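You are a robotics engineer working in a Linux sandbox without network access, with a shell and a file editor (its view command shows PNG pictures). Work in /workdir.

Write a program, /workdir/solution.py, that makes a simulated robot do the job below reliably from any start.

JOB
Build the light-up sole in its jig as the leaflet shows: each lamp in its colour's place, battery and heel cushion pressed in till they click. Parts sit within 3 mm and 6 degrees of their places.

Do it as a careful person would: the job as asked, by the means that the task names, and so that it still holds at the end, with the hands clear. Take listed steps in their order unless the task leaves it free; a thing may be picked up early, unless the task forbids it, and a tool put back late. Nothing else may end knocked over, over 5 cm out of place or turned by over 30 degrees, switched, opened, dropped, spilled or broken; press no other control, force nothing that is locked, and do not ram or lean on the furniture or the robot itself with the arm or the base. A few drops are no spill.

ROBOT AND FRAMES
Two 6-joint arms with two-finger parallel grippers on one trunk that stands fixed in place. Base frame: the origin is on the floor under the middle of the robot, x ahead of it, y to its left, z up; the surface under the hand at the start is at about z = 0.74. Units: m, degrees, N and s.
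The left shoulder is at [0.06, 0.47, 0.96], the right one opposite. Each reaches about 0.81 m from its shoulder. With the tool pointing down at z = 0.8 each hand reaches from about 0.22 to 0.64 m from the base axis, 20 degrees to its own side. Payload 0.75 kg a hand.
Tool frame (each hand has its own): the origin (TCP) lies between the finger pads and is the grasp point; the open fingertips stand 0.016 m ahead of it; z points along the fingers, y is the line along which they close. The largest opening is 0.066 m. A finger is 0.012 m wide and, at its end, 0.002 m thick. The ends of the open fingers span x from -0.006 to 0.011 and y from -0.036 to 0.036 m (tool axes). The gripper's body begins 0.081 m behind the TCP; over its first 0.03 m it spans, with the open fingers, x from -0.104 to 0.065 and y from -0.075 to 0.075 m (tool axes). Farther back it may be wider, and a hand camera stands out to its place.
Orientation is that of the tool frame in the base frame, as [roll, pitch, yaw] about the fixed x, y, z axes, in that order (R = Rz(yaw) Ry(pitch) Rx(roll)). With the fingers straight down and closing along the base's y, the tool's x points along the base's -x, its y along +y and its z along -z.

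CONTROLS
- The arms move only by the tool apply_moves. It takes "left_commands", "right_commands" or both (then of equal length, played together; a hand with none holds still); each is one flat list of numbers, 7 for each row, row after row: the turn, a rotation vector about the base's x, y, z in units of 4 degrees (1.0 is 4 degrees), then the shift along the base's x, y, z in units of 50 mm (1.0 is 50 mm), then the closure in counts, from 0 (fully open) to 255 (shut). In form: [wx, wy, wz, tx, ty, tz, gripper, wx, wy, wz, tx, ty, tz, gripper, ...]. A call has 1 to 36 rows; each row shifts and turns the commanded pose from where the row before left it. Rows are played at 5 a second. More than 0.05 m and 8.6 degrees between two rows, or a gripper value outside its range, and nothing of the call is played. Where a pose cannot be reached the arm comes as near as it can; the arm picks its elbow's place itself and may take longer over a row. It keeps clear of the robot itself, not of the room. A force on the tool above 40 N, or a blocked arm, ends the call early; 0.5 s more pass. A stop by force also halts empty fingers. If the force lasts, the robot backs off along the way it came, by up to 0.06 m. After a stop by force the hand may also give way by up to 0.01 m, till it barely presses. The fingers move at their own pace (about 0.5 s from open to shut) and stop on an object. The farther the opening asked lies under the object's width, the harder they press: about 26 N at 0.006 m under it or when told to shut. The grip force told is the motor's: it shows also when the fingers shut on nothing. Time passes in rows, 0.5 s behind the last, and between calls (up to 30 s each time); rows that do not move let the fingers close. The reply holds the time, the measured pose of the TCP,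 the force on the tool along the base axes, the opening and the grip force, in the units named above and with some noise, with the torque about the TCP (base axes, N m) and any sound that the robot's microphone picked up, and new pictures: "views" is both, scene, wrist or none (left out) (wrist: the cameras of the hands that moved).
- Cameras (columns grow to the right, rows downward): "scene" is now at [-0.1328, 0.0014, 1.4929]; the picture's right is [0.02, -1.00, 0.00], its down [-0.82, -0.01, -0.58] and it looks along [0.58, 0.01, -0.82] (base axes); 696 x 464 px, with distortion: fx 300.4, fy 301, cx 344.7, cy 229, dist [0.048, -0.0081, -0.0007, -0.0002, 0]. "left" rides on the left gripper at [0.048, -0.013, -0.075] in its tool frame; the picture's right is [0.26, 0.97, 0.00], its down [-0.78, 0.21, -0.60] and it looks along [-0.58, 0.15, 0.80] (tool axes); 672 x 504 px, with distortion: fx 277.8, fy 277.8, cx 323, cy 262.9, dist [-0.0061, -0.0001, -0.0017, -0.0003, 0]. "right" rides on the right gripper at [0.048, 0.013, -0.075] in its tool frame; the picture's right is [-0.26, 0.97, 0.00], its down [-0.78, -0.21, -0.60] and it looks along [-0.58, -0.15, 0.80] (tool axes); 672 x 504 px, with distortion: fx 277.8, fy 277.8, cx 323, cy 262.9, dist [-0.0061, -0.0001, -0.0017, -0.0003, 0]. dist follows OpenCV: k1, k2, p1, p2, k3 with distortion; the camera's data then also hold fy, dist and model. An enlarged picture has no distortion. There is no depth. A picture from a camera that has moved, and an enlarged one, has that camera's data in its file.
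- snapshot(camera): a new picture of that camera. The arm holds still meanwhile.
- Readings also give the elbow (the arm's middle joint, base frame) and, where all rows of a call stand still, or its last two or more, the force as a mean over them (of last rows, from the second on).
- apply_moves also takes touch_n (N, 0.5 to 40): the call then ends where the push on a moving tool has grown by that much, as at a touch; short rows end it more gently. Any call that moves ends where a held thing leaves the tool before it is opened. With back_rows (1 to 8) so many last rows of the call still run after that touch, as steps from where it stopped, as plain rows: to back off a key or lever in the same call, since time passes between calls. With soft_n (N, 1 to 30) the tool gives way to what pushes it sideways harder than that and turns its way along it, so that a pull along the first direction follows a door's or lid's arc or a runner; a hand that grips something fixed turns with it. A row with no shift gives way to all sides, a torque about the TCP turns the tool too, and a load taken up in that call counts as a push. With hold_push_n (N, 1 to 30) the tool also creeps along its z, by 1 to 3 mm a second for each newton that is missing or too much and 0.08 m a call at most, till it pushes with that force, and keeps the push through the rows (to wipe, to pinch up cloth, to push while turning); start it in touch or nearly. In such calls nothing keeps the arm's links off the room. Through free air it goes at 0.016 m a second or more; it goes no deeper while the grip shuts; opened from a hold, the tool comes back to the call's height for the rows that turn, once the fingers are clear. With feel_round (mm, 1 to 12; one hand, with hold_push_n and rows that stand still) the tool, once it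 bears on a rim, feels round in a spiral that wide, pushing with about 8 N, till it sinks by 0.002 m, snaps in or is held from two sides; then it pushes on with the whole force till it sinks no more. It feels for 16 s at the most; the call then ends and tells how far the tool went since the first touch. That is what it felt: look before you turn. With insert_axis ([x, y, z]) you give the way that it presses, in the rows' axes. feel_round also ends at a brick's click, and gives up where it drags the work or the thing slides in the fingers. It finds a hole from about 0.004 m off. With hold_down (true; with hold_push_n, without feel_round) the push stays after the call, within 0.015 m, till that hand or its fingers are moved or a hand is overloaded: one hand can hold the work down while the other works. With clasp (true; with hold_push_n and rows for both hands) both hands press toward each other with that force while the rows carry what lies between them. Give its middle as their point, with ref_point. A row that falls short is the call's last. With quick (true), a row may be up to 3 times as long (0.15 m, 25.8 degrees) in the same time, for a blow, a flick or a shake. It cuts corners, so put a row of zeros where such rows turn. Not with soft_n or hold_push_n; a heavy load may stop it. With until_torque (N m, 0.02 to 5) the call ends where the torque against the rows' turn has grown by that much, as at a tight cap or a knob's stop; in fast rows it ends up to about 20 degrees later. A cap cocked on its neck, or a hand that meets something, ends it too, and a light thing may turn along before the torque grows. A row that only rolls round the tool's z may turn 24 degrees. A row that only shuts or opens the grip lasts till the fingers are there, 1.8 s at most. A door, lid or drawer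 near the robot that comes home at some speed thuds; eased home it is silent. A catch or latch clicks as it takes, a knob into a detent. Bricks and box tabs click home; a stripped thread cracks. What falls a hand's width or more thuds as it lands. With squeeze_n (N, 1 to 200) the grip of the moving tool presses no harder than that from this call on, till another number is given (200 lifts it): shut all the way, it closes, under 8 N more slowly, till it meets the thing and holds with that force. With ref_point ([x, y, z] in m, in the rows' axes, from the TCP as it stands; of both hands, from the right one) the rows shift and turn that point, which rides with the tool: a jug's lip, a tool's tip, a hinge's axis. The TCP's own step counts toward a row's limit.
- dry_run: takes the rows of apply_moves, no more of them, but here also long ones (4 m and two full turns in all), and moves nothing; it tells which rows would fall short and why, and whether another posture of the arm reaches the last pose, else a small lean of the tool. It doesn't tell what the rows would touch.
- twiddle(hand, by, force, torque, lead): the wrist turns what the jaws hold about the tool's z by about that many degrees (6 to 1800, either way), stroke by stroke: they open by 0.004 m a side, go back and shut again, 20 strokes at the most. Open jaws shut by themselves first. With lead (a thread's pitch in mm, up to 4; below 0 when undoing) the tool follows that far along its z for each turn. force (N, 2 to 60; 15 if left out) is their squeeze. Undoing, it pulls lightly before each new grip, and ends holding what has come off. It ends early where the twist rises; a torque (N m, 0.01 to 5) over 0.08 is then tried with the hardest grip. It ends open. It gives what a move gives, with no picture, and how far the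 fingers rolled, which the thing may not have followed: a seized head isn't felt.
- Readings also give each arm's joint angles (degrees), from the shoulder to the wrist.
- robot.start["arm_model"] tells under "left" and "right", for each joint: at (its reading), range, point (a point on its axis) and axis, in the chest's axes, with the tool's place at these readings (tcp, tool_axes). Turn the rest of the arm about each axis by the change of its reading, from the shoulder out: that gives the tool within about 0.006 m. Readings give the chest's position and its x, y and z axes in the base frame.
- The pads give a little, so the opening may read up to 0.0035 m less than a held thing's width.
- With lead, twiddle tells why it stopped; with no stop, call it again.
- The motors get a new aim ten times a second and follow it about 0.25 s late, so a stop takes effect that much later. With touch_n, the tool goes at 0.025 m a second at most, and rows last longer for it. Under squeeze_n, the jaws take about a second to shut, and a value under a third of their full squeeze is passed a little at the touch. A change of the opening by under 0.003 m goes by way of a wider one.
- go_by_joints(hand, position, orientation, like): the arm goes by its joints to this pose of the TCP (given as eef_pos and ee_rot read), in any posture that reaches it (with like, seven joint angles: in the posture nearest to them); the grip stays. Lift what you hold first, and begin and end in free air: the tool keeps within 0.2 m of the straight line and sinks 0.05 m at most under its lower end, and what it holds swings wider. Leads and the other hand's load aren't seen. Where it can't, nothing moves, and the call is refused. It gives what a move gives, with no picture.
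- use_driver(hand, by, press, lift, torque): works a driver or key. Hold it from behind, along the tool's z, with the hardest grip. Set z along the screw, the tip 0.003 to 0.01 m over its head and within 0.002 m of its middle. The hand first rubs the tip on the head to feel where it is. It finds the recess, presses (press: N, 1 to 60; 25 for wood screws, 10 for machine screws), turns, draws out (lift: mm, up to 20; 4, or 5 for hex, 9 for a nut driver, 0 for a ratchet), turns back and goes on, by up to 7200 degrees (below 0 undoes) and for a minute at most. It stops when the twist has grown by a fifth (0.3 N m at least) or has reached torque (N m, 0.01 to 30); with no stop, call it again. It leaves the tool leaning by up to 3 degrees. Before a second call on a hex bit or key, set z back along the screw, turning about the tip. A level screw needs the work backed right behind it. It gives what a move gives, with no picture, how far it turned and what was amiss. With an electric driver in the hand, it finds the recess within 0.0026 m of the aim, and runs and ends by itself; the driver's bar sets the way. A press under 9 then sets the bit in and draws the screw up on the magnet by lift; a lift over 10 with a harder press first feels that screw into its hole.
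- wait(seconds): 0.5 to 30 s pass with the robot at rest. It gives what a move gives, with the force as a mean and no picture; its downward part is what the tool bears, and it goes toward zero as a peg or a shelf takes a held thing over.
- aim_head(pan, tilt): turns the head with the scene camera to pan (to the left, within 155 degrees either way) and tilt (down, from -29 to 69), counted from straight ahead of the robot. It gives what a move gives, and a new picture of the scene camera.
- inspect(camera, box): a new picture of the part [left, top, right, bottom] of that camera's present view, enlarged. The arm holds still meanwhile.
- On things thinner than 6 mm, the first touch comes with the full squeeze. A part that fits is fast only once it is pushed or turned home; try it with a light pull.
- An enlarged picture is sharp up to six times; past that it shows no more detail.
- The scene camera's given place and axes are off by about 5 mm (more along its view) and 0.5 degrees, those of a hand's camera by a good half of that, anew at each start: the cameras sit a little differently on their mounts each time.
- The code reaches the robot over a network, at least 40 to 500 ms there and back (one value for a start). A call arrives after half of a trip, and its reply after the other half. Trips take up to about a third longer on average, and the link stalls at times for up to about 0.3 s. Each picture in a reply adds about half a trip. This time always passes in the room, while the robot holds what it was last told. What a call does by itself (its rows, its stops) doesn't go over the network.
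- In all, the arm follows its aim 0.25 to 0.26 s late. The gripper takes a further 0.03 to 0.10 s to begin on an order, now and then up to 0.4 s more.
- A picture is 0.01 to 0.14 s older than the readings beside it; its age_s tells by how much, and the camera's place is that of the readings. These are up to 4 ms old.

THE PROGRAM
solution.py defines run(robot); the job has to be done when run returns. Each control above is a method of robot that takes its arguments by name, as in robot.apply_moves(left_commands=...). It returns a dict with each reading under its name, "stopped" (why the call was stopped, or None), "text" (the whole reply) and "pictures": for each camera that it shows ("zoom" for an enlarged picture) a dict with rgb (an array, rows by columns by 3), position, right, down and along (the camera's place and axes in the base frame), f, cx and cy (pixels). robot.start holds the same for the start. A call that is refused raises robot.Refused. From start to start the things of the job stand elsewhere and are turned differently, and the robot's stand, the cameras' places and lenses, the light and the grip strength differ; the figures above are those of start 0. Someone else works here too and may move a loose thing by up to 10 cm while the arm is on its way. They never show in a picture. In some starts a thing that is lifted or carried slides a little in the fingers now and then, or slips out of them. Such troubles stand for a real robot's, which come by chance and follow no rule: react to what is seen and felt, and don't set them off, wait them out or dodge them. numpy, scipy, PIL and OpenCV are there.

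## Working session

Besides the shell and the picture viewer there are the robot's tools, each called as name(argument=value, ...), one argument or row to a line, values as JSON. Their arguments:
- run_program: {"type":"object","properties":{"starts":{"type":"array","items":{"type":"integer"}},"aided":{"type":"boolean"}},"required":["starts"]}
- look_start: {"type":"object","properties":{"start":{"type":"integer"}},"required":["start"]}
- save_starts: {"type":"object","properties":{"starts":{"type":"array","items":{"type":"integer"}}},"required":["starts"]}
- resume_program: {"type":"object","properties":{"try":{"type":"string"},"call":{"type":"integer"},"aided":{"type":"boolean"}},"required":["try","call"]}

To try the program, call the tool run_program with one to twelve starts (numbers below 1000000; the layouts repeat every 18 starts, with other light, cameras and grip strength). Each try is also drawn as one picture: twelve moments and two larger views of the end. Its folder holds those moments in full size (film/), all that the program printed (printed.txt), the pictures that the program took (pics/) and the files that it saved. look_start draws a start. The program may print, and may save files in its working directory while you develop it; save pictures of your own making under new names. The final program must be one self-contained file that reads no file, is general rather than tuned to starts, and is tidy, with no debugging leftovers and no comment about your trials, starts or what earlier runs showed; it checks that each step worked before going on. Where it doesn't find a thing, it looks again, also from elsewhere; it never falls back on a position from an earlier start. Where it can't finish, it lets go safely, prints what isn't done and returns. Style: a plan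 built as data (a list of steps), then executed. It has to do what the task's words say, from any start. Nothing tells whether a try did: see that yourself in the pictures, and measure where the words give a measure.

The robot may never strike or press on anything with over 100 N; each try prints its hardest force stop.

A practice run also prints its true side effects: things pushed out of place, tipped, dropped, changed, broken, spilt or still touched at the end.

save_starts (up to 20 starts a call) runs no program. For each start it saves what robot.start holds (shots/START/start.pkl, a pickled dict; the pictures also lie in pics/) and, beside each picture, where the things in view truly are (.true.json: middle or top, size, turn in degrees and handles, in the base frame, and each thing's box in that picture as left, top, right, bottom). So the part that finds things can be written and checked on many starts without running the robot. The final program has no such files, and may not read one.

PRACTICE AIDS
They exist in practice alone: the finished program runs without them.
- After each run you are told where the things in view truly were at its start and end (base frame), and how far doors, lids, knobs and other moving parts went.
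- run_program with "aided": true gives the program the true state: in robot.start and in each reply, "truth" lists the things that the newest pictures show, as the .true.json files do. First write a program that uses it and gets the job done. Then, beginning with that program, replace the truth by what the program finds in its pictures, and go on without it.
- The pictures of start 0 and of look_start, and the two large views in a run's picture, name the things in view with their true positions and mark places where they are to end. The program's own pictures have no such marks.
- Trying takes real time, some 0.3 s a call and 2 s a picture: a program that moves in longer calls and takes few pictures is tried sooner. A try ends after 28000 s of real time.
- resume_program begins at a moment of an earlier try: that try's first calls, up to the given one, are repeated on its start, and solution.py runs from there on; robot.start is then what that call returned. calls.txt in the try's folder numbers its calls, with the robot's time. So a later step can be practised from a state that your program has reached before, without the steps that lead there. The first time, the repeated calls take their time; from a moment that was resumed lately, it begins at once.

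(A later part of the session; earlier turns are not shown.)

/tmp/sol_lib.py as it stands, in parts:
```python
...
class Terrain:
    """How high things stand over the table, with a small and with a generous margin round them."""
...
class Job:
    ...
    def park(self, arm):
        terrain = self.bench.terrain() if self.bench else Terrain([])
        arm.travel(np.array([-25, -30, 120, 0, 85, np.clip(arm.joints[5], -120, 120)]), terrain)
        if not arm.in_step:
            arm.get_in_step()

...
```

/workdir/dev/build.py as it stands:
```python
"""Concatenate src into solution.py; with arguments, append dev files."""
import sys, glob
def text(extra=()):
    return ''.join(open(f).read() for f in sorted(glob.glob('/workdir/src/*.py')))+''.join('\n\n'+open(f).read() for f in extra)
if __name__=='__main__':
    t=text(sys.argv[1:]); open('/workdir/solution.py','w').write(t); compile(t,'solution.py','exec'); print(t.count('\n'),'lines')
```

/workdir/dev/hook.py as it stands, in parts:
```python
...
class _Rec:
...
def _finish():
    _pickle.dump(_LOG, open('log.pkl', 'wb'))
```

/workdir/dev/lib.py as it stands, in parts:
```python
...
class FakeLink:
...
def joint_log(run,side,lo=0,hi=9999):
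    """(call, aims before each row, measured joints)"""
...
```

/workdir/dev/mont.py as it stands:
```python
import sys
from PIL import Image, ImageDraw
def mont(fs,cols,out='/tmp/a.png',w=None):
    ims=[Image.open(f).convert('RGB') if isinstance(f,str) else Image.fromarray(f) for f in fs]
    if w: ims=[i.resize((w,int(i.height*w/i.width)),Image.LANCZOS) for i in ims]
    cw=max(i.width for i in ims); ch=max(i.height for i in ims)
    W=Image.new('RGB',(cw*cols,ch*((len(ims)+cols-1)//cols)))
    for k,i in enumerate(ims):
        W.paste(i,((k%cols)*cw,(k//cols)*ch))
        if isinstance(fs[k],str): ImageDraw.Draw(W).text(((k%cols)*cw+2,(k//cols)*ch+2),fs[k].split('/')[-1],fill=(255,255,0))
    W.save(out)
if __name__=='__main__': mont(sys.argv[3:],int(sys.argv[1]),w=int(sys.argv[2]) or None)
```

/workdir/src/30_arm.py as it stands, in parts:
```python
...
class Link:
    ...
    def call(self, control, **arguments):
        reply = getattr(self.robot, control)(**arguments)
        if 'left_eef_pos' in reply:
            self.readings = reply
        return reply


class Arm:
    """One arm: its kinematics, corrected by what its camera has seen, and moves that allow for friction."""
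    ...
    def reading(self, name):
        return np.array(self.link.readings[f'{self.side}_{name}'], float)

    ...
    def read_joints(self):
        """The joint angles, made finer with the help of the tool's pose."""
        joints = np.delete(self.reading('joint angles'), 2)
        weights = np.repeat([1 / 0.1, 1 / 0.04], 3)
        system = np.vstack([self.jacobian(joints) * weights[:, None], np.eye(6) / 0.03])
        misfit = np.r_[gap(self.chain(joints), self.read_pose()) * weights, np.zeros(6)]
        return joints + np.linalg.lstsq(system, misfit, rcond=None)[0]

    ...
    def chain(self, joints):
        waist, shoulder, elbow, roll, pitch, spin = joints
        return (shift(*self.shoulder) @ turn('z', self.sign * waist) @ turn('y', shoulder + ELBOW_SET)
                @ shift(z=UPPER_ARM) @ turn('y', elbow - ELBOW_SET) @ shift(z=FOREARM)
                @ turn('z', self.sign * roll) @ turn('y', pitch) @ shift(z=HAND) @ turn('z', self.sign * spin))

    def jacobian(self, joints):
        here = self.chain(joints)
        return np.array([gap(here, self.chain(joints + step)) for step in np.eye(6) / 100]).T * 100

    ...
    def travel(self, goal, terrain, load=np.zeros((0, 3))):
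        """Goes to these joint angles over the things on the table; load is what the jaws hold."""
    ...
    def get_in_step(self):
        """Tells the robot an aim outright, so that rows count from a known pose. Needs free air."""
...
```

View /workdir/start0/pics/000_scene.png

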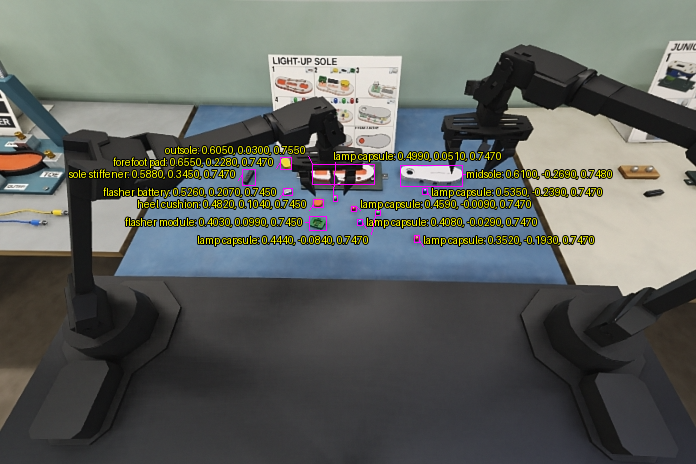

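```bash
cd /workdir; cat runs/012_start3/printed.txt | head -40; cd dev; python3 -c "
from lib import *
J=joint_log('012_start3','left',60,110)
for n,aims,q,r in J:
    print(n,len(aims),aims[-1],q-aims[-1],r['t'] if 't' in r else '')
"
```

```text
zero1 std [0.01 0.02 0.08 0.01 0.04 0.01 2.09 0.33 0.03 0.48] step [0.   0.01 0.02 0.   0.02 0.   0.59 0.08 0.03 0.13]
   q6 [ 0.01  0.02  0.02  0.02 -0.01  0.    0.01  0.01  0.01 -0.08 -0.08 -0.06 -0.06 -0.04]
   Fx [9.5 9.3 9.1 8.1 6.9 5.7 5.7 4.6 4.6 5.1 4.7 4.7 3.8 2.8]
zero5 std [0.01 0.02 0.02 0.01 0.03 0.04 1.02 0.07 0.05 0.24] step [0.   0.01 0.01 0.   0.01 0.01 0.55 0.05 0.02 0.06]
   q6 [-0.04 -0.07 -0.07 -0.09 -0.09 -0.09 -0.09 -0.09 -0.1  -0.1  -0.09 -0.16 -0.16 -0.16]
   Fx [ 3.1  2.8  2.   1.8  1.8  0.2  0.   0.8  0.7  1.3  0.6  0.4 -0.4  0.4]
wait std [0.   0.01 0.   0.03 0.   0.01 0.62 0.04 0.05 0.03] step [0.   0.   0.   0.   0.   0.   0.76 0.01 0.01 0.01]
   q6 [-0.16 -0.16 -0.16 -0.16 -0.16 -0.17 -0.17 -0.17 -0.17 -0.16 -0.16 -0.16 -0.16 -0.16]
   Fx [ 0.9 -0.3  0.2  0.1 -0.1  0.   0.1 -0.2  0.8 -1.   1.4  0.5  0.2 -0.8]
gbj std [0.   0.   0.   0.   0.   0.   0.39 0.02 0.01 0.  ] step [0.   0.   0.   0.   0.   0.   0.48 0.   0.   0.  ]
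   q6 [-0.16 -0.16 -0.15 -0.15 -0.15 -0.15 -0.15 -0.15 -0.15 -0.15 -0.15 -0.15 -0.15 -0.15]
   Fx [ 0.  -0.3  0.1 -0.1  0.6  0.   0.1 -0.5  0.8 -0.4 -0.4 -0.3 -0.1 -0.7]
tiny std [0.01 0.06 0.14 0.12 0.17 0.13 7.06 0.24 0.11 1.16] step [0.01 0.02 0.03 0.03 0.04 0.03 2.7  0.11 0.06 0.28]
   q6 [-0.18 -0.18 -0.19 -0.16 -0.18 -0.19 -0.19 -0.19 -0.2  -0.17 -0.18  0.21  0.21  0.27]
   Fx [  5.2   5.6   4.7   4.8  -4.1  -5.   -4.4  -5.   -4.6  -3.3  -7.6 -16.9 -16.5  -9.5]
q2 flip std [0.01 0.37 0.09 0.09 0.11 0.1  7.   0.92 0.53 4.  ] step [0.01 0.7  0.04 0.08 0.12 0.06 8.45 1.71 0.96 7.51]
   q6 [ 0.12  0.24  0.03  0.22  0.21  0.23  0.21  0.34  0.2   0.11  0.01  0.2  -0.07  0.03]
   Fx [-14.7  -2.7   2.  -12.7   0.3  -6.7  -6.7   0.8 -18.2  -1.    4.2   6.    0.7  -1.8]
q2 there and back std [0.02 0.03 0.15 0.1  0.2  0.16 8.59 0.51 0.38 0.64] step [0.01 0.01 0.09 0.16 0.23 0.13 8.99 0.45 0.44 0.33]
   q6 [0.12 0.32 0.3  0.57 0.04 0.64 0.41 0.42 0.62 0.22 0.31 0.02 0.16 0.12]
   Fx [ -3.3  -4.2 -15.9  -5.9  11.6 -15.   -2.9   0.2  -6.9   3.9   3.2  10.8  12.    4.4]
q2 flip hold std [0.02 0.35 0.15 0.12 0.13 0.21 7.27 0.95 0.65 3.8 ] step [0.01 0.69 0.07 0.1  0.1  0.16 5.05 1.56 0.93 7.42]
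   q6 [0.24 0.32 0.12 0.31 0.3  0.43 0.42 0.42 0.42 0.53 0.23 0.09 0.12 0.24]
   Fx [-12.8   0.7  -3.7  -3.8  -0.3  -8.1  -8.4  -9.9 -18.4  -8.3   4.1   6.2   5.1   4.8]
touch std [0.01 0.35 0.09 0.13 0.12 0.16 5.31 0.91 0.49 3.79] step [0.01 0.7  0.04 0.11 0.09 0.11 5.02 1.73 0.79 7.6 ]
   q6 [0.13 0.19 0.15 0.33 0.28 0.43 0.25 0.21 0.11 0.21 0.41 0.44 0.41 0.41]
   Fx [ -2.9   3.2   0.9  -8.3  -8.5 -10.5  -8.9  -6.7  -1.3  -1.5 -18.1  -7.1  -8.8  -2.1]
right moves std [0.   0.01 0.04 0.   0.03 0.01 0.52 0.05 0.03 0.13] step [0.   0.   0.01 0.   0.01 0.   0.36 0.02 0.02 0.03]
   q6 [0.42 0.42 0.44 0.44 0.5  0.5  0.5  0.5  0.5  0.5  0.5  0.5  0.5  0.51]
   Fx [-1.9 -2.  -1.4 -1.8 -1.2 -1.8 -1.2 -1.2 -1.4 -1.4 -0.8 -0.9 -0.8  0. ]
63 1 [ 29.04  53.79  52.7   25.83  58.39 107.92] [-0.05  1.08  0.7   0.04 -0.18 -0.1 ] 77.4
64 1 [ 29.04  53.81  52.7   25.83  58.39 107.92] [-0.05  1.06  0.7   0.04 -0.18 -0.1 ] 78.2
65 1 [ 29.04  53.83  52.7   25.83  58.39 107.92] [-0.05  1.05  0.7   0.04 -0.19 -0.11] 79.0
66 1 [ 29.04  53.85  52.7   25.83  58.39 107.92] [-0.05  1.04  0.71  0.05 -0.16 -0.11] 79.7
67 1 [ 29.04  53.87  52.7   25.83  58.39 107.92] [-0.04  1.01  0.71  0.04 -0.18 -0.11] 80.5
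68 1 [ 29.04  53.89  52.7   25.83  58.39 107.92] [-0.05  0.99  0.7   0.04 -0.19 -0.11] 81.2
69 1 [ 29.04  53.91  52.7   25.83  58.39 107.92] [-0.05  0.97  0.7   0.04 -0.19 -0.11] 81.9
70 1 [ 29.04  53.93  52.7   25.83  58.39 107.92] [-0.05  0.95  0.69  0.04 -0.19 -0.1 ] 82.7
71 1 [ 29.04  53.95  52.7   25.83  58.39 107.92] [-0.05  0.93  0.69  0.06 -0.2  -0.11] 83.4
72 1 [ 29.04  53.97  52.7   25.83  58.39 107.92] [-0.05  0.94  0.63  0.06 -0.17 -0.1 ] 84.2
73 1 [ 29.04  53.99  52.7   25.83  58.39 107.92] [-0.06  0.92  0.62  0.06 -0.18 -0.11] 85.0
74 1 [ 29.04  54.01  52.7   25.83  58.39 107.92] [-0.02  0.91  0.4  -0.24  0.21  0.21] 85.7
75 1 [ 29.04  54.03  52.7   25.83  58.39 107.92] [-0.02  0.91  0.34 -0.25  0.21  0.22] 86.4
76 1 [ 29.04  54.05  52.7   25.83  58.39 107.92] [-0.02  0.9   0.29 -0.26  0.27  0.19] 87.2
77 1 [ 29.04  54.75  52.7   25.83  58.39 107.92] [-0.02  0.51  0.3  -0.24  0.12  0.21] 88.0
78 1 [ 29.04  54.05  52.7   25.83  58.39 107.92] [-0.02  1.24  0.23 -0.24  0.24  0.21] 88.7
79 1 [ 29.04  54.75  52.7   25.83  58.39 107.92] [-0.01  0.54  0.21 -0.02  0.03 -0.01] 89.4
80 1 [ 29.04  54.05  52.7   25.83  58.39 107.92] [-0.03  1.25  0.21 -0.02  0.22  0.02] 90.3
81 1 [ 29.04  54.75  52.7   25.83  58.39 107.92] [-0.02  0.54  0.19 -0.13  0.21  0.07] 91.0
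82 1 [ 29.04  54.05  52.7   25.83  58.39 107.92] [-0.02  1.27  0.13 -0.16  0.23  0.08] 91.8
83 1 [ 29.04  54.75  52.7   25.83  58.39 107.92] [-0.01  0.56  0.12 -0.23  0.21  0.1 ] 92.5
84 1 [ 29.04  54.05  52.7   25.83  58.39 107.92] [ 0.    1.28  0.03 -0.23  0.34  0.08] 93.4
85 1 [ 29.04  54.75  52.7   25.83  58.39 107.92] [ 0.    0.73  0.08 -0.24  0.2   0.09] 94.1
86 1 [ 29.04  54.05  52.7   25.83  58.39 107.92] [ 0.    1.44  0.1  -0.15  0.11  0.  ] 94.9
87 1 [ 29.04  54.75  52.7   25.83  58.39 107.92] [ 0.    0.76  0.11 -0.16  0.01  0.  ] 95.6
88 1 [ 29.04  54.05  52.7   25.83  58.39 107.92] [ 0.01  1.46  0.2  -0.14  0.2   0.02] 96.4
89 1 [ 29.04  54.75  52.7   25.83  58.39 107.92] [ 0.02  0.75  0.32  0.06 -0.07 -0.19] 97.1
90 1 [ 29.04  54.05  52.7   25.83  58.39 107.92] [ 0.01  1.44  0.32 -0.15  0.03 -0.09] 97.9
91 2 [ 29.04  54.05  52.7   25.83  58.39 107.92] [ 0.01  1.48  0.24 -0.05  0.12 -0.2 ] 98.8
92 2 [ 29.04  54.05  52.7   25.83  58.39 107.92] [ 0.01  1.47  0.13 -0.22  0.32  0.01] 99.8
93 2 [ 29.04  54.05  52.7   25.83  58.39 107.92] [ 0.01  1.48  0.11 -0.06  0.3  -0.02] 100.7
94 2 [ 29.04  54.05  52.7   25.83  58.39 107.92] [ 0.03  1.5  -0.23 -0.24  0.57  0.1 ] 101.7
95 2 [ 29.04  54.05  52.7   25.83  58.39 107.92] [ 0.02  1.52 -0.08  0.04  0.04 -0.2 ] 102.6
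96 2 [ 29.04  54.05  52.7   25.83  58.39 107.92] [ 0.    1.5  -0.17 -0.33  0.64  0.22] 103.6
97 2 [ 29.04  54.05  52.7   25.83  58.39 107.92] [ 0.01  1.53 -0.2  -0.15  0.41  0.1 ] 104.5
98 2 [ 29.04  54.05  52.7   25.83  58.39 107.92] [ 0.02  1.52 -0.21 -0.23  0.42  0.09] 105.5
99 2 [ 29.04  54.05  52.7   25.83  58.39 107.92] [-0.01  1.53 -0.22 -0.12  0.62 -0.01] 106.4
100 2 [ 29.04  54.05  52.7   25.83  58.39 107.92] [-0.03  1.55 -0.11 -0.22  0.22  0.18] 107.4
101 2 [ 29.04  54.05  52.7   25.83  58.39 107.92] [-0.04  1.56 -0.12 -0.25  0.31  0.28] 108.3
102 2 [ 29.04  54.05  52.7   25.83  58.39 107.92] [-0.03  1.56 -0.   -0.15  0.02  0.28] 109.3
103 2 [ 29.04  54.05  52.7   25.83  58.39 107.92] [ 0.    1.54  0.03 -0.23  0.16  0.3 ] 110.2
104 2 [ 29.04  54.05  52.7   25.83  58.39 107.92] [-0.    1.51  0.1  -0.02  0.12  0.2 ] 111.2
105 4 [ 29.04  54.75  52.7   25.83  58.39 107.92] [-0.    0.84  0.03 -0.16  0.24  0.19] 112.5
106 4 [ 29.04  54.05  52.7   25.83  58.39 107.92] [-0.    1.54  0.01 -0.22  0.32  0.3 ] 113.9
107 4 [ 29.04  54.75  52.7   25.83  58.39 107.92] [-0.01  0.86  0.12 -0.11  0.12 -0.09] 115.2
108 4 [ 29.04  54.05  52.7   25.83  58.39 107.92] [-0.01  1.55  0.1  -0.14  0.31  0.08] 116.6
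109 4 [ 29.04  54.75  52.7   25.83  58.39 107.92] [-0.02  0.85  0.09  0.09  0.3  -0.19] 117.9
110 4 [ 29.04  54.05  52.7   25.83  58.39 107.92] [-0.03  1.57  0.03  0.09  0.43 -0.18] 119.3
```

```bash
cd /workdir; cat > dev/x4.py <<'E'
def run(robot):
    try: _run(_Rec(robot))
    except Exception: _tb.print_exc()
    _finish()
def _run(robot):
    job = Job(robot)
    for a in job.arms: job.park(a)
    arm = job.arms[0]
    q0 = np.array([29., 53, 52, 26, 59, 108])
    arm.travel(q0, Terrain([])); arm.get_in_step()
    def go(aim):
        pose = arm.chain(aim)
        r = job.link.call('go_by_joints', hand='left', position=list(pose[:3, 3] / 1000), orientation=list(Rotation.from_matrix(pose[:3, :3]).as_euler('xyz', degrees=True)), like=list(np.insert(aim, 2, 0)))
        arm.aim = aim; arm.joints = arm.read_joints()
        return r
    out = []
    for j, step, n in ((1, 0.25, 12), (2, 0.2, 10), (4, 0.1, 7), (3, 0.1, 7), (0, 0.05, 7), (5, 0.1, 6)):
        for way in (1, -1, -1, 1):
            for i in range(n):
                aim = arm.aim.copy(); aim[j] += way * step
                r = go(aim); out.append((j, aim, arm.joints, r['t'], arm.reading('force')))
    print(r['text'])
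    _pickle.dump(out, open('out.pkl', 'wb'))
E
python3 dev/build.py dev/hook.py dev/x4.py
```

```text
1102 lines
```

run_program(
  starts=[3],
)

```text
start 3: the program ran to its end; ended at 167 s after 202 calls; force stops 0; side effects: none; picture: runs/014_start3/film.png
truly, at the start (base frame, m): flasher module middle [0.421, 0.102, 0.745], turned 93.0 degrees; sole stiffener middle [0.321, 0.323, 0.747], turned 24.0 degrees; forefoot pad middle [0.474, 0.218, 0.747], turned -115.0 degrees; lamp capsule middle [0.356, -0.269, 0.747], turned -108.0 degrees; lamp capsule middle [0.447, -0.206, 0.747], turned -166.0 degrees; lamp capsule middle [0.337, -0.081, 0.747], turned -168.0 degrees; lamp capsule middle [0.478, -0.171, 0.747], turned -153.0 degrees; lamp capsule middle [0.366, -0.232, 0.747], turned -45.0 degrees; midsole middle [0.582, -0.268, 0.748], turned -107.0 degrees; flasher battery middle [0.388, 0.339, 0.745], turned -71.0 degrees; heel cushion middle [0.636, 0.217, 0.745], turned -136.0 degrees; outsole middle [0.555, 0.03, 0.755], turned -90.0 degrees
truly, at the end (base frame, m): flasher module middle [0.421, 0.102, 0.745], turned 93.0 degrees; sole stiffener middle [0.321, 0.323, 0.747], turned 24.0 degrees; forefoot pad middle [0.474, 0.218, 0.747], turned -115.0 degrees; lamp capsule middle [0.356, -0.269, 0.747], turned -108.0 degrees; lamp capsule middle [0.447, -0.206, 0.747], turned -166.0 degrees; lamp capsule middle [0.337, -0.081, 0.747], turned -168.0 degrees; lamp capsule middle [0.478, -0.171, 0.747], turned -153.0 degrees; lamp capsule middle [0.366, -0.232, 0.747], turned -45.0 degrees; midsole middle [0.582, -0.268, 0.748], turned -107.0 degrees; flasher battery middle [0.388, 0.339, 0.745], turned -71.0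 degrees; heel cushion middle [0.636, 0.217, 0.745], turned -136.0 degrees; outsole middle [0.555, 0.03, 0.755], turned -90.0 degrees; leaflet middle [0.807, 0.092, 0.873], turned -92.0 degrees
t: 166.7
left_eef_pos: [0.5691, 0.1043, 0.833]
left_ee_rot: [-174.6, -27.7, -92.2]
left_force: [2.0, -0.9, 0.6]
left_torque: [0.04, 0.0, 0.01]
left_opening: 0.066
left_grasp_force: 0.0
left_joint angles: [28.9, 53.1, 0.0, 53.0, 26.0, 58.3, 107.2]
left_elbow: [0.3017, 0.3362, 1.0927]
right_eef_pos: [0.2549, -0.5603, 1.0648]
right_ee_rot: [176.3, 7.3, 127.1]
right_force: [0.7, 0.3, 0.3]
right_torque: [-0.01, 0.01, -0.02]
right_opening: 0.0662
right_grasp_force: 0.0
right_joint angles: [-24.7, -32.9, 0.0, 119.4, -0.1, 85.4, 27.9]
right_elbow: [-0.0442, -0.4249, 1.2463]
chest position: [-0.0001, -0.0, 0.9599]
chest axes: [[1.0, 0.0, 0.0], [0.0, 1.0, 0.0], [0.0, 0.0, 1.0]]
head pan, tilt: [0.8, 42.4]
```

```bash
cd /workdir; python3 -c "
import pickle,numpy as np
np.set_printoptions(precision=2,suppress=True,linewidth=200)
o=pickle.load(open('runs/014_start3/out.pkl','rb'))
for j,aim,q,t,f in o[:130:1]:
    print(j,round(aim[j],2),round(q[j],2),q-aim,t,f)
" | awk 'NR<=60 || NR%2==0'
```

```text
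1 52.15 53.07 [-0.15  0.92  0.3  -0.14  0.16  0.04] 19.8 [-15.9   9.5  -0.2]
1 52.4 53.08 [-0.13  0.68  0.31 -0.16 -0.03  0.02] 20.6 [ 7.1 -3.3  3.5]
1 52.65 53.09 [-0.12  0.44  0.32 -0.14 -0.13  0.02] 21.3 [-7.3  5.6  2.4]
1 52.9 53.08 [-0.12  0.18  0.72 -0.07 -0.42 -0.08] 22.1 [ 5.2 -2.8  4. ]
1 53.15 53.51 [-0.11  0.36  0.76 -0.04 -0.19 -0.18] 22.8 [-16.6   9.5   1.6]
1 53.4 53.81 [-0.09  0.41  0.75 -0.04 -0.1  -0.16] 23.6 [-16.9  10.2   1.4]
1 53.65 54.07 [-0.1   0.42  0.63 -0.04 -0.01 -0.15] 24.3 [-13.5   7.6   2.6]
1 53.9 54.36 [-0.1   0.45  0.65 -0.04 -0.03 -0.16] 25.1 [-15.6   8.8   1.6]
1 54.15 54.52 [-0.08  0.37  0.64 -0.03 -0.01 -0.15] 25.8 [-9.   5.8  3.6]
1 54.4 54.78 [-0.08  0.37  0.6  -0.04 -0.03 -0.15] 26.6 [-8.5  4.6  2.9]
1 54.65 54.93 [-0.06  0.27  0.64 -0.03 -0.11 -0.17] 27.4 [-7.3  4.5  3.5]
1 54.9 55.12 [-0.08  0.22  0.62  0.05 -0.24 -0.28] 28.1 [-0.7  0.5  4.7]
1 54.65 55.14 [-0.08  0.49  0.63  0.05 -0.25 -0.28] 28.9 [-3.6  1.9  2.1]
1 54.4 55.14 [-0.08  0.74  0.45  0.03  0.2  -0.09] 29.6 [-18.2  10.1   2.7]
1 54.15 55.17 [-0.08  1.02  0.43  0.06 -0.1  -0.36] 30.4 [ 9.8 -4.9  1. ]
1 53.9 55.17 [-0.07  1.26  0.45  0.04  0.02 -0.35] 31.1 [-9.8  4.2 -0.7]
1 53.65 55.16 [-0.07  1.51  0.42  0.03  0.18 -0.28] 31.9 [-11.6   6.9  -1. ]
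1 53.4 55.17 [-0.06  1.77  0.09 -0.09  0.56 -0.09] 32.6 [-12.8   6.7  -1.5]
1 53.15 55.16 [-0.06  2.01  0.12 -0.04  0.21 -0.07] 33.4 [15.7 -8.3 -1.9]
1 52.9 55.13 [-0.07  2.23  0.13 -0.15  0.28  0.02] 34.1 [-2.1  1.5 -3.2]
1 52.65 55.12 [-0.06  2.47  0.14 -0.14  0.08  0.02] 34.9 [17.2 -8.8 -2.2]
1 52.4 55.1 [-0.05  2.7   0.14 -0.17  0.1   0.03] 35.6 [12.7 -6.2 -3.8]
1 52.15 55.08 [-0.05  2.93  0.13 -0.26  0.31  0.11] 36.4 [-0.7  0.1 -5.3]
1 51.9 55.07 [-0.05  3.17  0.13 -0.16  0.28  0.03] 37.1 [10.4 -5.1 -4.1]
1 51.65 54.89 [-0.05  3.24  0.12 -0.15  0.37  0.03] 37.9 [ 9.2 -5.  -5.4]
1 51.4 54.56 [-0.06  3.16  0.1  -0.07  0.38 -0.  ] 38.6 [11.3 -7.1 -4.6]
1 51.15 54.03 [-0.06  2.88  0.32 -0.06 -0.07 -0.18] 39.4 [ 20.3 -11.2  -3.8]
1 50.9 54.01 [-0.05  3.1   0.34 -0.09 -0.   -0.2 ] 40.1 [ 3.9 -1.7 -6.4]
1 50.65 53.86 [-0.04  3.21  0.3  -0.15  0.17 -0.17] 40.9 [ 3.5 -1.7 -6.1]
1 50.4 53.71 [-0.03  3.31  0.25 -0.13  0.4  -0.17] 41.6 [-1.   0.3 -5.7]
1 50.15 53.25 [-0.03  3.09  0.26 -0.29  0.19  0.31] 42.4 [ 9.1 -4.6 -5.3]
1 49.9 53.08 [-0.04  3.18  0.23 -0.24  0.31  0.23] 43.1 [ 2.7 -1.4 -6.3]
1 49.65 52.57 [-0.04  2.92  0.31 -0.24 -0.01  0.14] 43.9 [14.  -7.1 -5.3]
1 49.4 52.38 [-0.05  2.97  0.32 -0.17 -0.01  0.12] 44.6 [ 19.6 -10.4  -2.5]
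1 49.15 52.28 [-0.04  3.13  0.35 -0.15 -0.    0.13] 45.4 [ 5.7 -2.4 -5.6]
1 48.9 52.18 [-0.02  3.28  0.33 -0.15  0.1   0.12] 46.1 [-0.2 -0.8 -6. ]
1 49.15 51.93 [-0.04  2.78  0.34 -0.05  0.06  0.04] 46.9 [ 22.1 -11.1  -3.3]
1 49.4 51.92 [-0.04  2.52  0.33 -0.06  0.08  0.02] 47.6 [10.4 -5.2 -4.1]
1 49.65 51.9 [-0.03  2.25  0.34 -0.08 -0.11  0.02] 48.4 [15.2 -7.6 -1.4]
1 49.9 51.89 [-0.05  1.99  0.62 -0.34 -0.31  0.02] 49.1 [ 0.3 -0.2 -3. ]
1 50.15 51.86 [-0.02  1.71  0.65 -0.15 -0.48 -0.09] 49.9 [13.9 -7.6 -0.3]
1 50.4 51.87 [-0.02  1.47  0.61 -0.24 -0.02  0.11] 50.6 [-2.7  2.1 -1. ]
1 50.65 51.9 [-0.02  1.25  0.53 -0.25 -0.1   0.12] 51.3 [-9.2  3.7 -0.9]
1 50.9 51.9 [-0.01  1.    0.53 -0.25 -0.11  0.12] 52.1 [ 5.6 -2.2  2.1]
1 51.15 51.9 [-0.02  0.75  0.51 -0.06 -0.12  0.1 ] 52.8 [-6.7  3.5  1.3]
1 51.4 51.91 [-0.02  0.51  0.54 -0.05 -0.3  -0.17] 53.6 [ 4.4 -1.6  3.4]
1 51.65 52.04 [ 0.01  0.39  0.55 -0.08 -0.01 -0.09] 54.3 [-10.5   6.2   2.6]
1 51.9 52.31 [-0.01  0.41  0.52 -0.08 -0.03 -0.09] 55.1 [-10.9   6.8   1.3]
2 52.77 53.1 [-0.01  0.42  0.32 -0.08 -0.03 -0.09] 55.9 [-7.4  3.9  2.6]
2 52.97 53.22 [-0.01  0.45  0.25 -0.09 -0.03 -0.18] 56.6 [ 6.4 -3.2  4.1]
2 53.17 53.49 [-0.01  0.47  0.31 -0.05 -0.11 -0.29] 57.4 [ 5.  -4.   4.1]
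2 53.37 53.86 [-0.02  0.49  0.49  0.05 -0.36 -0.47] 58.2 [ 2.7 -1.   3.7]
2 53.57 53.92 [-0.01  0.59  0.34  0.04  0.21 -0.49] 59.1 [-14.9   7.2   1.6]
2 53.77 53.97 [-0.01  0.59  0.2   0.04  0.07 -0.18] 59.9 [ 4.9 -3.8  2.8]
2 53.97 54.21 [-0.03  0.62  0.24  0.02 -0.03 -0.19] 60.6 [-6.7  3.6  2.1]
2 54.17 54.53 [-0.01  0.6   0.36  0.03 -0.1  -0.29] 61.4 [ 7.1 -4.4  3.8]
2 54.37 54.53 [-0.02  0.62  0.16  0.05 -0.02 -0.27] 62.1 [-6.3  3.3  2.1]
2 54.57 54.82 [-0.02  0.63  0.24  0.04 -0.09 -0.38] 62.9 [ 6.2 -2.5  3.9]
2 54.37 54.9 [-0.02  0.68  0.53  0.06 -0.11 -0.46] 63.6 [-7.2  3.6  1. ]
2 54.17 54.88 [-0.02  0.67  0.71  0.06  0.06 -0.46] 64.3 [-18.   11.1   0.6]
2 53.77 54.12 [-0.03  0.76  0.35 -0.05 -0.18 -0.08] 65.8 [ 7.  -4.   2.6]
2 53.37 53.96 [-0.02  0.8   0.59 -0.24  0.13 -0.16] 67.3 [-5.9  2.6  1.9]
2 52.97 53.01 [-0.01  0.83  0.04 -0.25  0.47  0.04] 68.8 [-19.2  10.2   0.3]
2 52.57 53.01 [-0.02  0.82  0.43 -0.07  0.18 -0.18] 70.3 [-7.   4.9  2.7]
2 52.17 52.57 [-0.01  0.9   0.4  -0.07  0.36 -0.19] 72.0 [-18.2   9.9  -0.3]
2 51.77 52.58 [-0.03  0.9   0.8  -0.05 -0.03 -0.1 ] 73.5 [-11.7   7.1   0. ]
2 51.37 51.71 [-0.01  0.9   0.34 -0.15  0.31  0.02] 75.1 [-17.5   8.4   0.3]
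2 50.97 51.68 [-0.01  0.9   0.7  -0.14  0.28 -0.07] 76.5 [-14.7   8.6   0.1]
2 50.57 50.94 [-0.02  0.93  0.36 -0.16  0.2  -0.15] 78.2 [0.9 0.4 1.2]
2 50.97 51.18 [ 0.    0.93  0.21 -0.14  0.05  0.13] 79.7 [-6.4  3.9  0.4]
2 51.37 51.9 [-0.01  0.95  0.53 -0.15 -0.31  0.12] 81.2 [10.8 -5.8  1.8]
2 51.77 52.17 [-0.01  0.95  0.39 -0.36 -0.43  0.11] 82.7 [ 8.8 -5.7  1.1]
2 52.17 52.46 [ 0.    0.97  0.29 -0.16  0.06 -0.  ] 84.2 [-7.5  3.9 -0.4]
2 52.57 53.09 [-0.    0.98  0.51 -0.16 -0.42 -0.19] 85.7 [ 9.4 -5.   1.1]
4 58.42 58.27 [ 0.01  0.99  0.49  0.07 -0.15 -0.16] 87.2 [-7.8  2.7  0.9]
4 58.62 58.59 [-0.02  1.01  0.44 -0.17 -0.02  0.03] 88.7 [-10.2   5.4  -0.7]
4 58.82 58.59 [-0.02  1.02  0.45 -0.17 -0.23  0.03] 90.2 [ 3.7 -2.   0.8]
4 58.82 58.59 [-0.02  1.    0.52 -0.16 -0.23  0.02] 91.7 [ 3.4 -1.3  0.4]
4 58.62 58.53 [-0.01  1.01  0.55 -0.16 -0.09  0.01] 93.2 [ 3.1 -1.3  0.8]
4 58.42 58.61 [-0.01  1.03  0.46 -0.16  0.19  0.02] 94.7 [-12.6   6.5  -0.5]
4 58.22 58.6 [-0.01  1.02  0.44 -0.18  0.38 -0.  ] 96.2 [-9.4  5.3  0.4]
4 58.02 58.61 [-0.01  1.05  0.36 -0.18  0.59  0.01] 97.7 [-14.1   6.6  -0.2]
4 57.82 58.49 [-0.    1.06  0.3  -0.15  0.68  0.23] 99.2 [-11.1   6.2   0.9]
4 57.62 57.91 [ 0.01  1.05  0.29 -0.18  0.29 -0.01] 100.7 [0.8 0.6 1.5]
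4 57.62 57.92 [ 0.01  1.08  0.23 -0.15  0.3  -0.07] 102.2 [-6.5  3.7  0.6]
4 57.82 57.79 [ 0.02  1.08  0.3  -0.15 -0.03 -0.07] 103.7 [10.  -6.3  2.5]
4 58.02 57.78 [ 0.03  1.09  0.31 -0.04 -0.24 -0.15] 105.2 [ 0.5 -1.1  0.4]
4 58.22 58.11 [ 0.03  1.12  0.54 -0.26 -0.11  0.03] 106.7 [-10.9   6.7  -0.7]
3 26.25 25.79 [ 0.02  1.1   0.5  -0.46 -0.07  0.04] 108.2 [-10.    5.7  -0.7]
3 26.45 25.77 [ 0.02  1.13  0.14 -0.68  0.38  0.12] 109.7 [-16.2   8.2  -0.6]
3 26.65 26.35 [ 0.03  1.13  0.15 -0.3   0.19  0.12] 111.2 [ 2.9 -0.3  1.7]
3 26.65 26.35 [ 0.03  1.14  0.15 -0.3   0.19  0.12] 112.7 [ 1.9 -0.6  1. ]
3 26.45 26.35 [ 0.02  1.18  0.13 -0.1   0.19  0.11] 114.2 [ 1.9 -1.1  1.4]
3 26.25 26.19 [ 0.03  1.16  0.22 -0.06  0.1  -0.19] 115.7 [-4.6  2.4  0.1]
3 26.05 26.2 [ 0.01  1.16  0.23  0.15  0.11 -0.19] 117.2 [-4.3  1.8  0.2]
```

```bash
cd /workdir/dev; cat > t4.py <<'E'
from lib import *
L=pickle.load(open('/workdir/runs/014_start3/log.pkl','rb')); st=pickle.load(open('/workdir/shots/0/start.pkl','rb'))
arm=Arm(FakeLink(st),'left')
rows=[]
for n,name,k,r in L:
    if name=='go_by_joints' and k['hand']=='left' and n>6:
        arm.link.readings=r; q=arm.read_joints(); aim=np.delete(k['like'],2)
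        J=arm.jacobian(q); J[:3]*=180/np.pi/1000
        tau=J.T@np.r_[r['left_force'],r['left_torque']]
        rows.append((aim,q,tau,np.array(k['position'])*1000,k['orientation']))
A,Q,T,P,O=map(np.array,zip(*rows))
for j in range(6):
    e=np.radians(Q[:,j]-A[:,j]); c=np.polyfit(e,T[:,j],1); print(j,c,np.std(T[:,j]-np.polyval(c,e)),np.std(T[:,j]))
for i in range(48): print(Q[i]-A[i],T[i],P[i])
pickle.dump((A,Q,T,P,O),open('/tmp/aq.pkl','wb'))
E
python3 t4.py
```

```text
0 [156.7    0.08] 0.8272691689886985 0.8474827804177137
1 [49.76 -1.05] 1.4601406905718837 1.565310106574918
2 [197.97  -0.91] 2.456077835433991 2.5214533857408274
3 [19.22  0.01] 0.22592230615491216 0.23415579300091577
4 [194.28   0.01] 1.6569985448339877 1.8005290582007234
5 [-2.4  -0.01] 0.03204752683296203 0.03302287344639343
[-0.15  0.92  0.3  -0.14  0.16  0.04] [ 0.85  2.19  4.59 -0.44  3.21  0.01] [572.28 101.65 846.55]
[-0.13  0.68  0.31 -0.16 -0.03  0.02] [-0.8  -2.91 -2.98  0.3  -1.39 -0.  ] [571.84 101.89 843.82]
[-0.12  0.44  0.32 -0.14 -0.13  0.02] [-0.27 -0.56  1.31 -0.25  1.33 -0.02] [571.39 102.14 841.09]
[-0.12  0.18  0.72 -0.07 -0.42 -0.08] [-0.34 -3.   -2.68  0.31 -1.03 -0.04] [570.93 102.4  838.36]
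[-0.11  0.36  0.76 -0.04 -0.19 -0.18] [ 1.17  1.29  4.23 -0.46  3.28 -0.09] [570.46 102.66 835.63]
[-0.09  0.41  0.75 -0.04 -0.1  -0.16] [ 0.88  1.58  4.52 -0.46  3.4  -0.01] [569.98 102.92 832.91]
[-0.1   0.42  0.63 -0.04 -0.01 -0.15] [ 1.09  0.59  3.3  -0.2   2.9  -0.01] [569.49 103.19 830.19]
[-0.1   0.45  0.65 -0.04 -0.03 -0.16] [ 1.13  1.29  4.   -0.36  3.06 -0.04] [568.99 103.47 827.47]
[-0.08  0.37  0.64 -0.03 -0.01 -0.15] [ 0.45 -0.49  1.85 -0.17  2.09 -0.03] [568.48 103.75 824.75]
[-0.08  0.37  0.6  -0.04 -0.03 -0.15] [ 0.7  -0.51  1.5  -0.09  1.58 -0.02] [567.95 104.04 822.04]
[-0.06  0.27  0.64 -0.03 -0.11 -0.17] [ 0.37 -0.93  1.11 -0.06  1.45 -0.02] [567.42 104.33 819.33]
[-0.08  0.22  0.62  0.05 -0.24 -0.28] [ 0.1  -2.51 -1.09  0.19  0.25 -0.01] [566.88 104.63 816.62]
[-0.08  0.49  0.63  0.05 -0.25 -0.28] [ 0.26 -0.88  0.21  0.06  0.49  0.  ] [567.42 104.33 819.33]
[-0.08  0.74  0.45  0.03  0.2  -0.09] [ 1.39  1.17  4.48 -0.26  3.59  0.02] [567.95 104.04 822.04]
[-0.08  1.02  0.43  0.06 -0.1  -0.36] [-0.97 -2.   -3.06  0.2  -1.88 -0.02] [568.48 103.75 824.75]
[-0.07  1.26  0.45  0.04  0.02 -0.35] [ 1.37  1.76  2.86 -0.11  1.84 -0.03] [568.99 103.47 827.47]
[-0.07  1.51  0.42  0.03  0.18 -0.28] [ 0.6   2.37  3.74 -0.37  2.31  0.04] [569.49 103.19 830.19]
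[-0.06  1.77  0.09 -0.09  0.56 -0.09] [ 1.17  2.8   4.15 -0.33  2.56  0.  ] [569.98 102.92 832.91]
[-0.06  2.01  0.12 -0.04  0.21 -0.07] [-1.35 -1.2  -3.91  0.11 -3.05 -0.08] [570.46 102.66 835.63]
[-0.07  2.23  0.13 -0.15  0.28  0.02] [-0.07  2.1   1.52 -0.42  0.32 -0.05] [570.93 102.4  838.36]
[-0.06  2.47  0.14 -0.14  0.08  0.02] [-1.73 -1.27 -4.26  0.23 -3.4   0.02] [571.39 102.14 841.09]
[-0.05  2.7   0.14 -0.17  0.1   0.03] [-1.47  0.28 -2.52 -0.   -2.57  0.01] [571.84 101.89 843.82]
[-0.05  2.93  0.13 -0.26  0.31  0.11] [ 0.14  3.12  1.71 -0.26  0.09 -0.02] [572.28 101.65 846.55]
[-0.05  3.17  0.13 -0.16  0.28  0.03] [-1.17  0.95 -1.62 -0.2  -1.97 -0.01] [572.7  101.42 849.29]
[-0.05  3.24  0.12 -0.15  0.37  0.03] [-0.83  1.72 -1.08 -0.23 -1.91 -0.05] [573.12 101.18 852.02]
[-0.06  3.16  0.1  -0.07  0.38 -0.  ] [-0.51  1.02 -1.94  0.01 -2.29 -0.01] [573.53 100.96 854.76]
[-0.06  2.88  0.32 -0.06 -0.07 -0.18] [-1.63 -0.55 -4.57  0.22 -3.99  0.01] [573.93 100.74 857.5 ]
[-0.05  3.1   0.34 -0.09 -0.   -0.2 ] [-0.69  3.11  0.79 -0.35 -0.87  0.02] [574.31 100.53 860.25]
[-0.04  3.21  0.3  -0.15  0.17 -0.17] [-0.51  3.05  0.86 -0.44 -0.74 -0.02] [574.69 100.32 862.99]
[-0.03  3.31  0.25 -0.13  0.4  -0.17] [ 0.11  3.48  2.03 -0.41  0.22  0.  ] [575.05 100.12 865.74]
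[-0.03  3.09  0.26 -0.29  0.19  0.31] [-0.93  2.14 -0.67 -0.2  -1.57  0.02] [575.41  99.92 868.49]
[-0.04  3.18  0.23 -0.24  0.31  0.23] [-0.35  3.31  1.17 -0.43 -0.55 -0.03] [575.75  99.73 871.24]
[-0.04  2.92  0.31 -0.24 -0.01  0.14] [-1.54  1.45 -2.12 -0.08 -2.72  0.07] [576.09  99.55 873.99]
[-0.05  2.97  0.32 -0.17 -0.01  0.12] [-1.75 -0.8  -4.5   0.11 -3.81 -0.03] [576.41  99.37 876.74]
[-0.04  3.13  0.35 -0.15 -0.    0.13] [-1.    2.54  0.17 -0.37 -1.2   0.03] [576.72  99.2  879.5 ]
[-0.02  3.28  0.33 -0.15  0.1   0.12] [ 0.38  3.49  1.82 -0.3   0.02 -0.01] [577.02  99.03 882.25]
[-0.04  2.78  0.34 -0.05  0.06  0.04] [-2.36 -0.44 -4.75  0.01 -4.25  0.02] [576.72  99.2  879.5 ]
[-0.04  2.52  0.33 -0.06  0.08  0.02] [-1.1   1.33 -1.4  -0.1  -1.91 -0.  ] [576.41  99.37 876.74]
[-0.03  2.25  0.34 -0.08 -0.11  0.02] [-1.64 -0.76 -3.49  0.12 -2.88  0.06] [576.09  99.55 873.99]
[-0.05  1.99  0.62 -0.34 -0.31  0.02] [-0.12  1.6   0.74 -0.13 -0.17  0.03] [575.75  99.73 871.24]
[-0.02  1.71  0.65 -0.15 -0.48 -0.09] [-1.09 -1.37 -3.64  0.26 -2.69 -0.01] [575.41  99.92 868.49]
[-0.02  1.47  0.61 -0.24 -0.02  0.11] [ 0.03  1.27  1.47 -0.18  0.95  0.02] [575.05 100.12 865.74]
[-0.02  1.25  0.53 -0.25 -0.1   0.12] [ 1.4   1.4   2.52 -0.09  1.66 -0.05] [574.69 100.32 862.99]
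[-0.01  1.    0.53 -0.25 -0.11  0.12] [-0.83 -1.75 -2.    0.09 -1.   -0.01] [574.31 100.53 860.25]
[-0.02  0.75  0.51 -0.06 -0.12  0.1 ] [ 0.65  0.02  1.41 -0.1   1.32 -0.02] [573.93 100.74 857.5 ]
[-0.02  0.51  0.54 -0.05 -0.3  -0.17] [-0.69 -2.45 -2.16  0.28 -0.83  0.01] [573.53 100.96 854.76]
[ 0.01  0.39  0.55 -0.08 -0.01 -0.09] [ 0.72 -0.11  2.28 -0.11  2.27  0.01] [573.12 101.18 852.02]
[-0.01  0.41  0.52 -0.08 -0.03 -0.09] [ 0.44  0.58  2.69 -0.28  2.18  0.02] [572.7  101.42 849.29]
```

```bash
cd /workdir/dev; ls ../runs/*/log.pkl; cat > t5.py <<'E'
from lib import *
import os
rows=[]
for f in sorted(glob.glob('/workdir/runs/01[0-3]*/log.pkl'))+sorted(glob.glob('/workdir/runs/009*/log.pkl')):
    run=f.split('/')[-2]
    for side in ('left','right'):
        try: J=joint_log(run,side)
        except Exception as e: print(run,side,e); continue
        prev=None
        for n,aims,q,r in J:
            if prev is not None and len(aims)>=5 and not r['stopped'] and aims.dtype!=object and np.abs(aims[-2]-aims[-4]).max()<1e-3:
                d=np.diff(aims[:-3],axis=0)
                if len(d): rows.append((run,side,n,q,q-aims[-2],q-prev,d[-1]))
            prev=q
for j in (1,2):
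  print('joint',j)
  for run,side,n,q,e,tr,d in rows:
    if abs(tr[j])>1.5 and d[j]*tr[j]>0 and abs(d[j])>0.1: print(run[:3],side[0],n,q[1:5].round(0),'+' if d[j]>0 else '-',round(e[j],2),round(d[j],1))
E
python3 t5.py | head -150
```

```text
../runs/005_start0/log.pkl
../runs/006_start4/log.pkl
../runs/007_start15/log.pkl
../runs/009_start0/log.pkl
../runs/011_start3/log.pkl
../runs/012_start3/log.pkl
../runs/013_start3/log.pkl
../runs/014_start3/log.pkl
009_start0 left not enough values to unpack (expected 4, got 2)
009_start0 right not enough values to unpack (expected 4, got 2)
joint 1
011 l 10 [ 48.  54. -11.  60.] + 0.46 1.5
011 l 12 [ 55.  49. -36.  67.] + 0.54 0.9
011 l 14 [ 31. 101. -80.  30.] - 2.52 -1.6
011 l 19 [54. 51. 36. 67.] + 0.42 1.5
011 l 21 [64. 24. 18. 83.] + 0.81 1.3
011 l 23 [-31. 120.   0.  85.] - 1.3 -3.4
011 l 41 [34. 93. 32. 40.] + 0.19 3.5
011 l 43 [38. 96. 35. 34.] + -0.08 1.5
011 l 50 [34. 94. 31. 39.] - 2.68 -2.2
011 l 52 [55. 51. 25. 63.] + 0.17 1.6
011 l 74 [57. 48. 25. 66.] - 3.1 -1.1
011 l 76 [-32. 119.   0.  85.] - 1.24 -3.5
011 l 79 [ 29. 110.  23.  74.] + 0.03 3.4
011 r 25 [ 48.  62. -28.  43.] + 0.53 1.7
011 r 27 [ 63.  37. -51.  73.] + 0.25 1.9
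011 r 29 [ 32. 104. -98.  37.] - 2.58 -1.6
011 r 34 [66. 32. 50. 75.] + 0.32 1.7
011 r 36 [48. 63. 28. 42.] - 2.71 -2.0
011 r 38 [-31. 120.  -0.  85.] - 1.2 -3.4
013 l 10 [ 48.  55. -11.  60.] + 0.44 1.5
013 l 12 [ 55.  49. -35.  68.] + 0.82 0.9
013 l 14 [ 31. 101. -80.  30.] - 2.78 -1.6
013 l 19 [54. 51. 36. 66.] + 0.62 1.5
013 l 21 [63. 24. 18. 83.] + 0.11 1.3
013 l 23 [-31. 120.   0.  85.] - 1.19 -3.3
013 l 41 [ 29. 109.  24.  74.] + 0.51 3.3
013 l 43 [ 34. 110.  24.  69.] + 0.41 2.4
013 l 45 [ 36. 110.  25.  68.] + 0.48 0.9
013 l 48 [ 29. 110.  24.  75.] - 2.41 -2.7
013 l 49 [60. 48. 39. 57.] + 0.3 2.1
013 l 108 [61. 49. 38. 55.] + 0.25 0.7
013 l 126 [57. 58. 42. 48.] - 2.13 -0.3
013 l 129 [60. 51. 38. 53.] + 0.2 1.6
013 l 145 [64. 41. 32. 60.] + 0.41 1.4
013 l 158 [63. 37. 28. 66.] - 3.53 -1.1
013 l 159 [-32. 120.   0.  85.] - 1.25 -3.4
013 r 25 [ 48.  62. -27.  43.] + 0.42 1.7
013 r 27 [ 63.  37. -51.  73.] + 0.21 1.9
013 r 29 [ 32. 104. -98.  37.] - 2.66 -1.6
013 r 34 [65. 32. 50. 75.] + -0.02 1.7
013 r 36 [48. 63. 28. 43.] - 2.78 -1.9
013 r 38 [-32. 120.  -0.  85.] - 0.77 -3.4
013 r 163 [ 41.  89. -53.  56.] + 0.45 1.5
joint 2
011 l 10 [ 48.  54. -11.  60.] - 0.72 -1.2
011 l 12 [ 55.  49. -36.  67.] - 0.3 -0.8
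011 l 14 [ 31. 101. -80.  30.] + -0.4 3.5
011 l 17 [ 26. 114. 102.  40.] + 0.05 0.2
011 l 19 [54. 51. 36. 67.] - 0.52 -3.3
011 l 21 [64. 24. 18. 83.] - 0.76 -3.4
011 l 23 [-31. 120.   0.  85.] + 0.0 3.4
011 l 41 [34. 93. 32. 40.] - 0.97 -1.4
011 l 43 [38. 96. 35. 34.] + 0.49 0.4
011 l 52 [55. 51. 25. 63.] - 0.61 -3.3
011 l 76 [-32. 119.   0.  85.] + -0.11 2.9
011 l 79 [ 29. 110.  23.  74.] - 0.55 -0.5
011 r 25 [ 48.  62. -28.  43.] - 0.59 -1.2
011 r 27 [ 63.  37. -51.  73.] - 1.17 -3.2
011 r 29 [ 32. 104. -98.  37.] + -0.09 3.3
011 r 34 [66. 32. 50. 75.] - 1.09 -3.5
011 r 36 [48. 63. 28. 42.] + 0.41 3.3
011 r 38 [-31. 120.  -0.  85.] + 0.02 2.5
013 l 10 [ 48.  55. -11.  60.] - 0.91 -1.2
013 l 12 [ 55.  49. -35.  68.] - 0.36 -0.8
013 l 14 [ 31. 101. -80.  30.] + -0.29 3.5
013 l 17 [ 26. 114. 101.  40.] + -0.02 0.2
013 l 19 [54. 51. 36. 66.] - 0.62 -3.3
013 l 21 [63. 24. 18. 83.] - 1.34 -3.4
013 l 23 [-31. 120.   0.  85.] + 0.39 3.4
013 l 41 [ 29. 109.  24.  74.] - 0.49 -0.6
013 l 49 [60. 48. 39. 57.] - 1.44 -3.5
013 l 108 [61. 49. 38. 55.] - 0.6 -1.1
013 l 129 [60. 51. 38. 53.] - 0.81 -3.4
013 l 132 [61. 51. 38. 52.] + 0.16 0.6
013 l 137 [62. 48. 35. 56.] - 0.82 -1.7
013 l 145 [64. 41. 32. 60.] - 0.8 -3.0
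013 l 153 [65. 38. 29. 63.] - 1.53 -1.6
013 l 156 [66. 38. 29. 62.] + 0.78 0.5
013 l 158 [63. 37. 28. 66.] - 0.0 -0.4
013 l 159 [-32. 120.   0.  85.] + -0.13 3.1
013 r 25 [ 48.  62. -27.  43.] - 0.81 -1.2
013 r 27 [ 63.  37. -51.  73.] - 1.21 -3.2
013 r 29 [ 32. 104. -98.  37.] + -0.24 3.3
013 r 34 [65. 32. 50. 75.] - 0.89 -3.5
013 r 36 [48. 63. 28. 43.] + 0.32 3.4
013 r 38 [-32. 120.  -0.  85.] + 0.23 2.5
013 r 163 [ 41.  89. -53.  56.] - 0.3 -0.6
```

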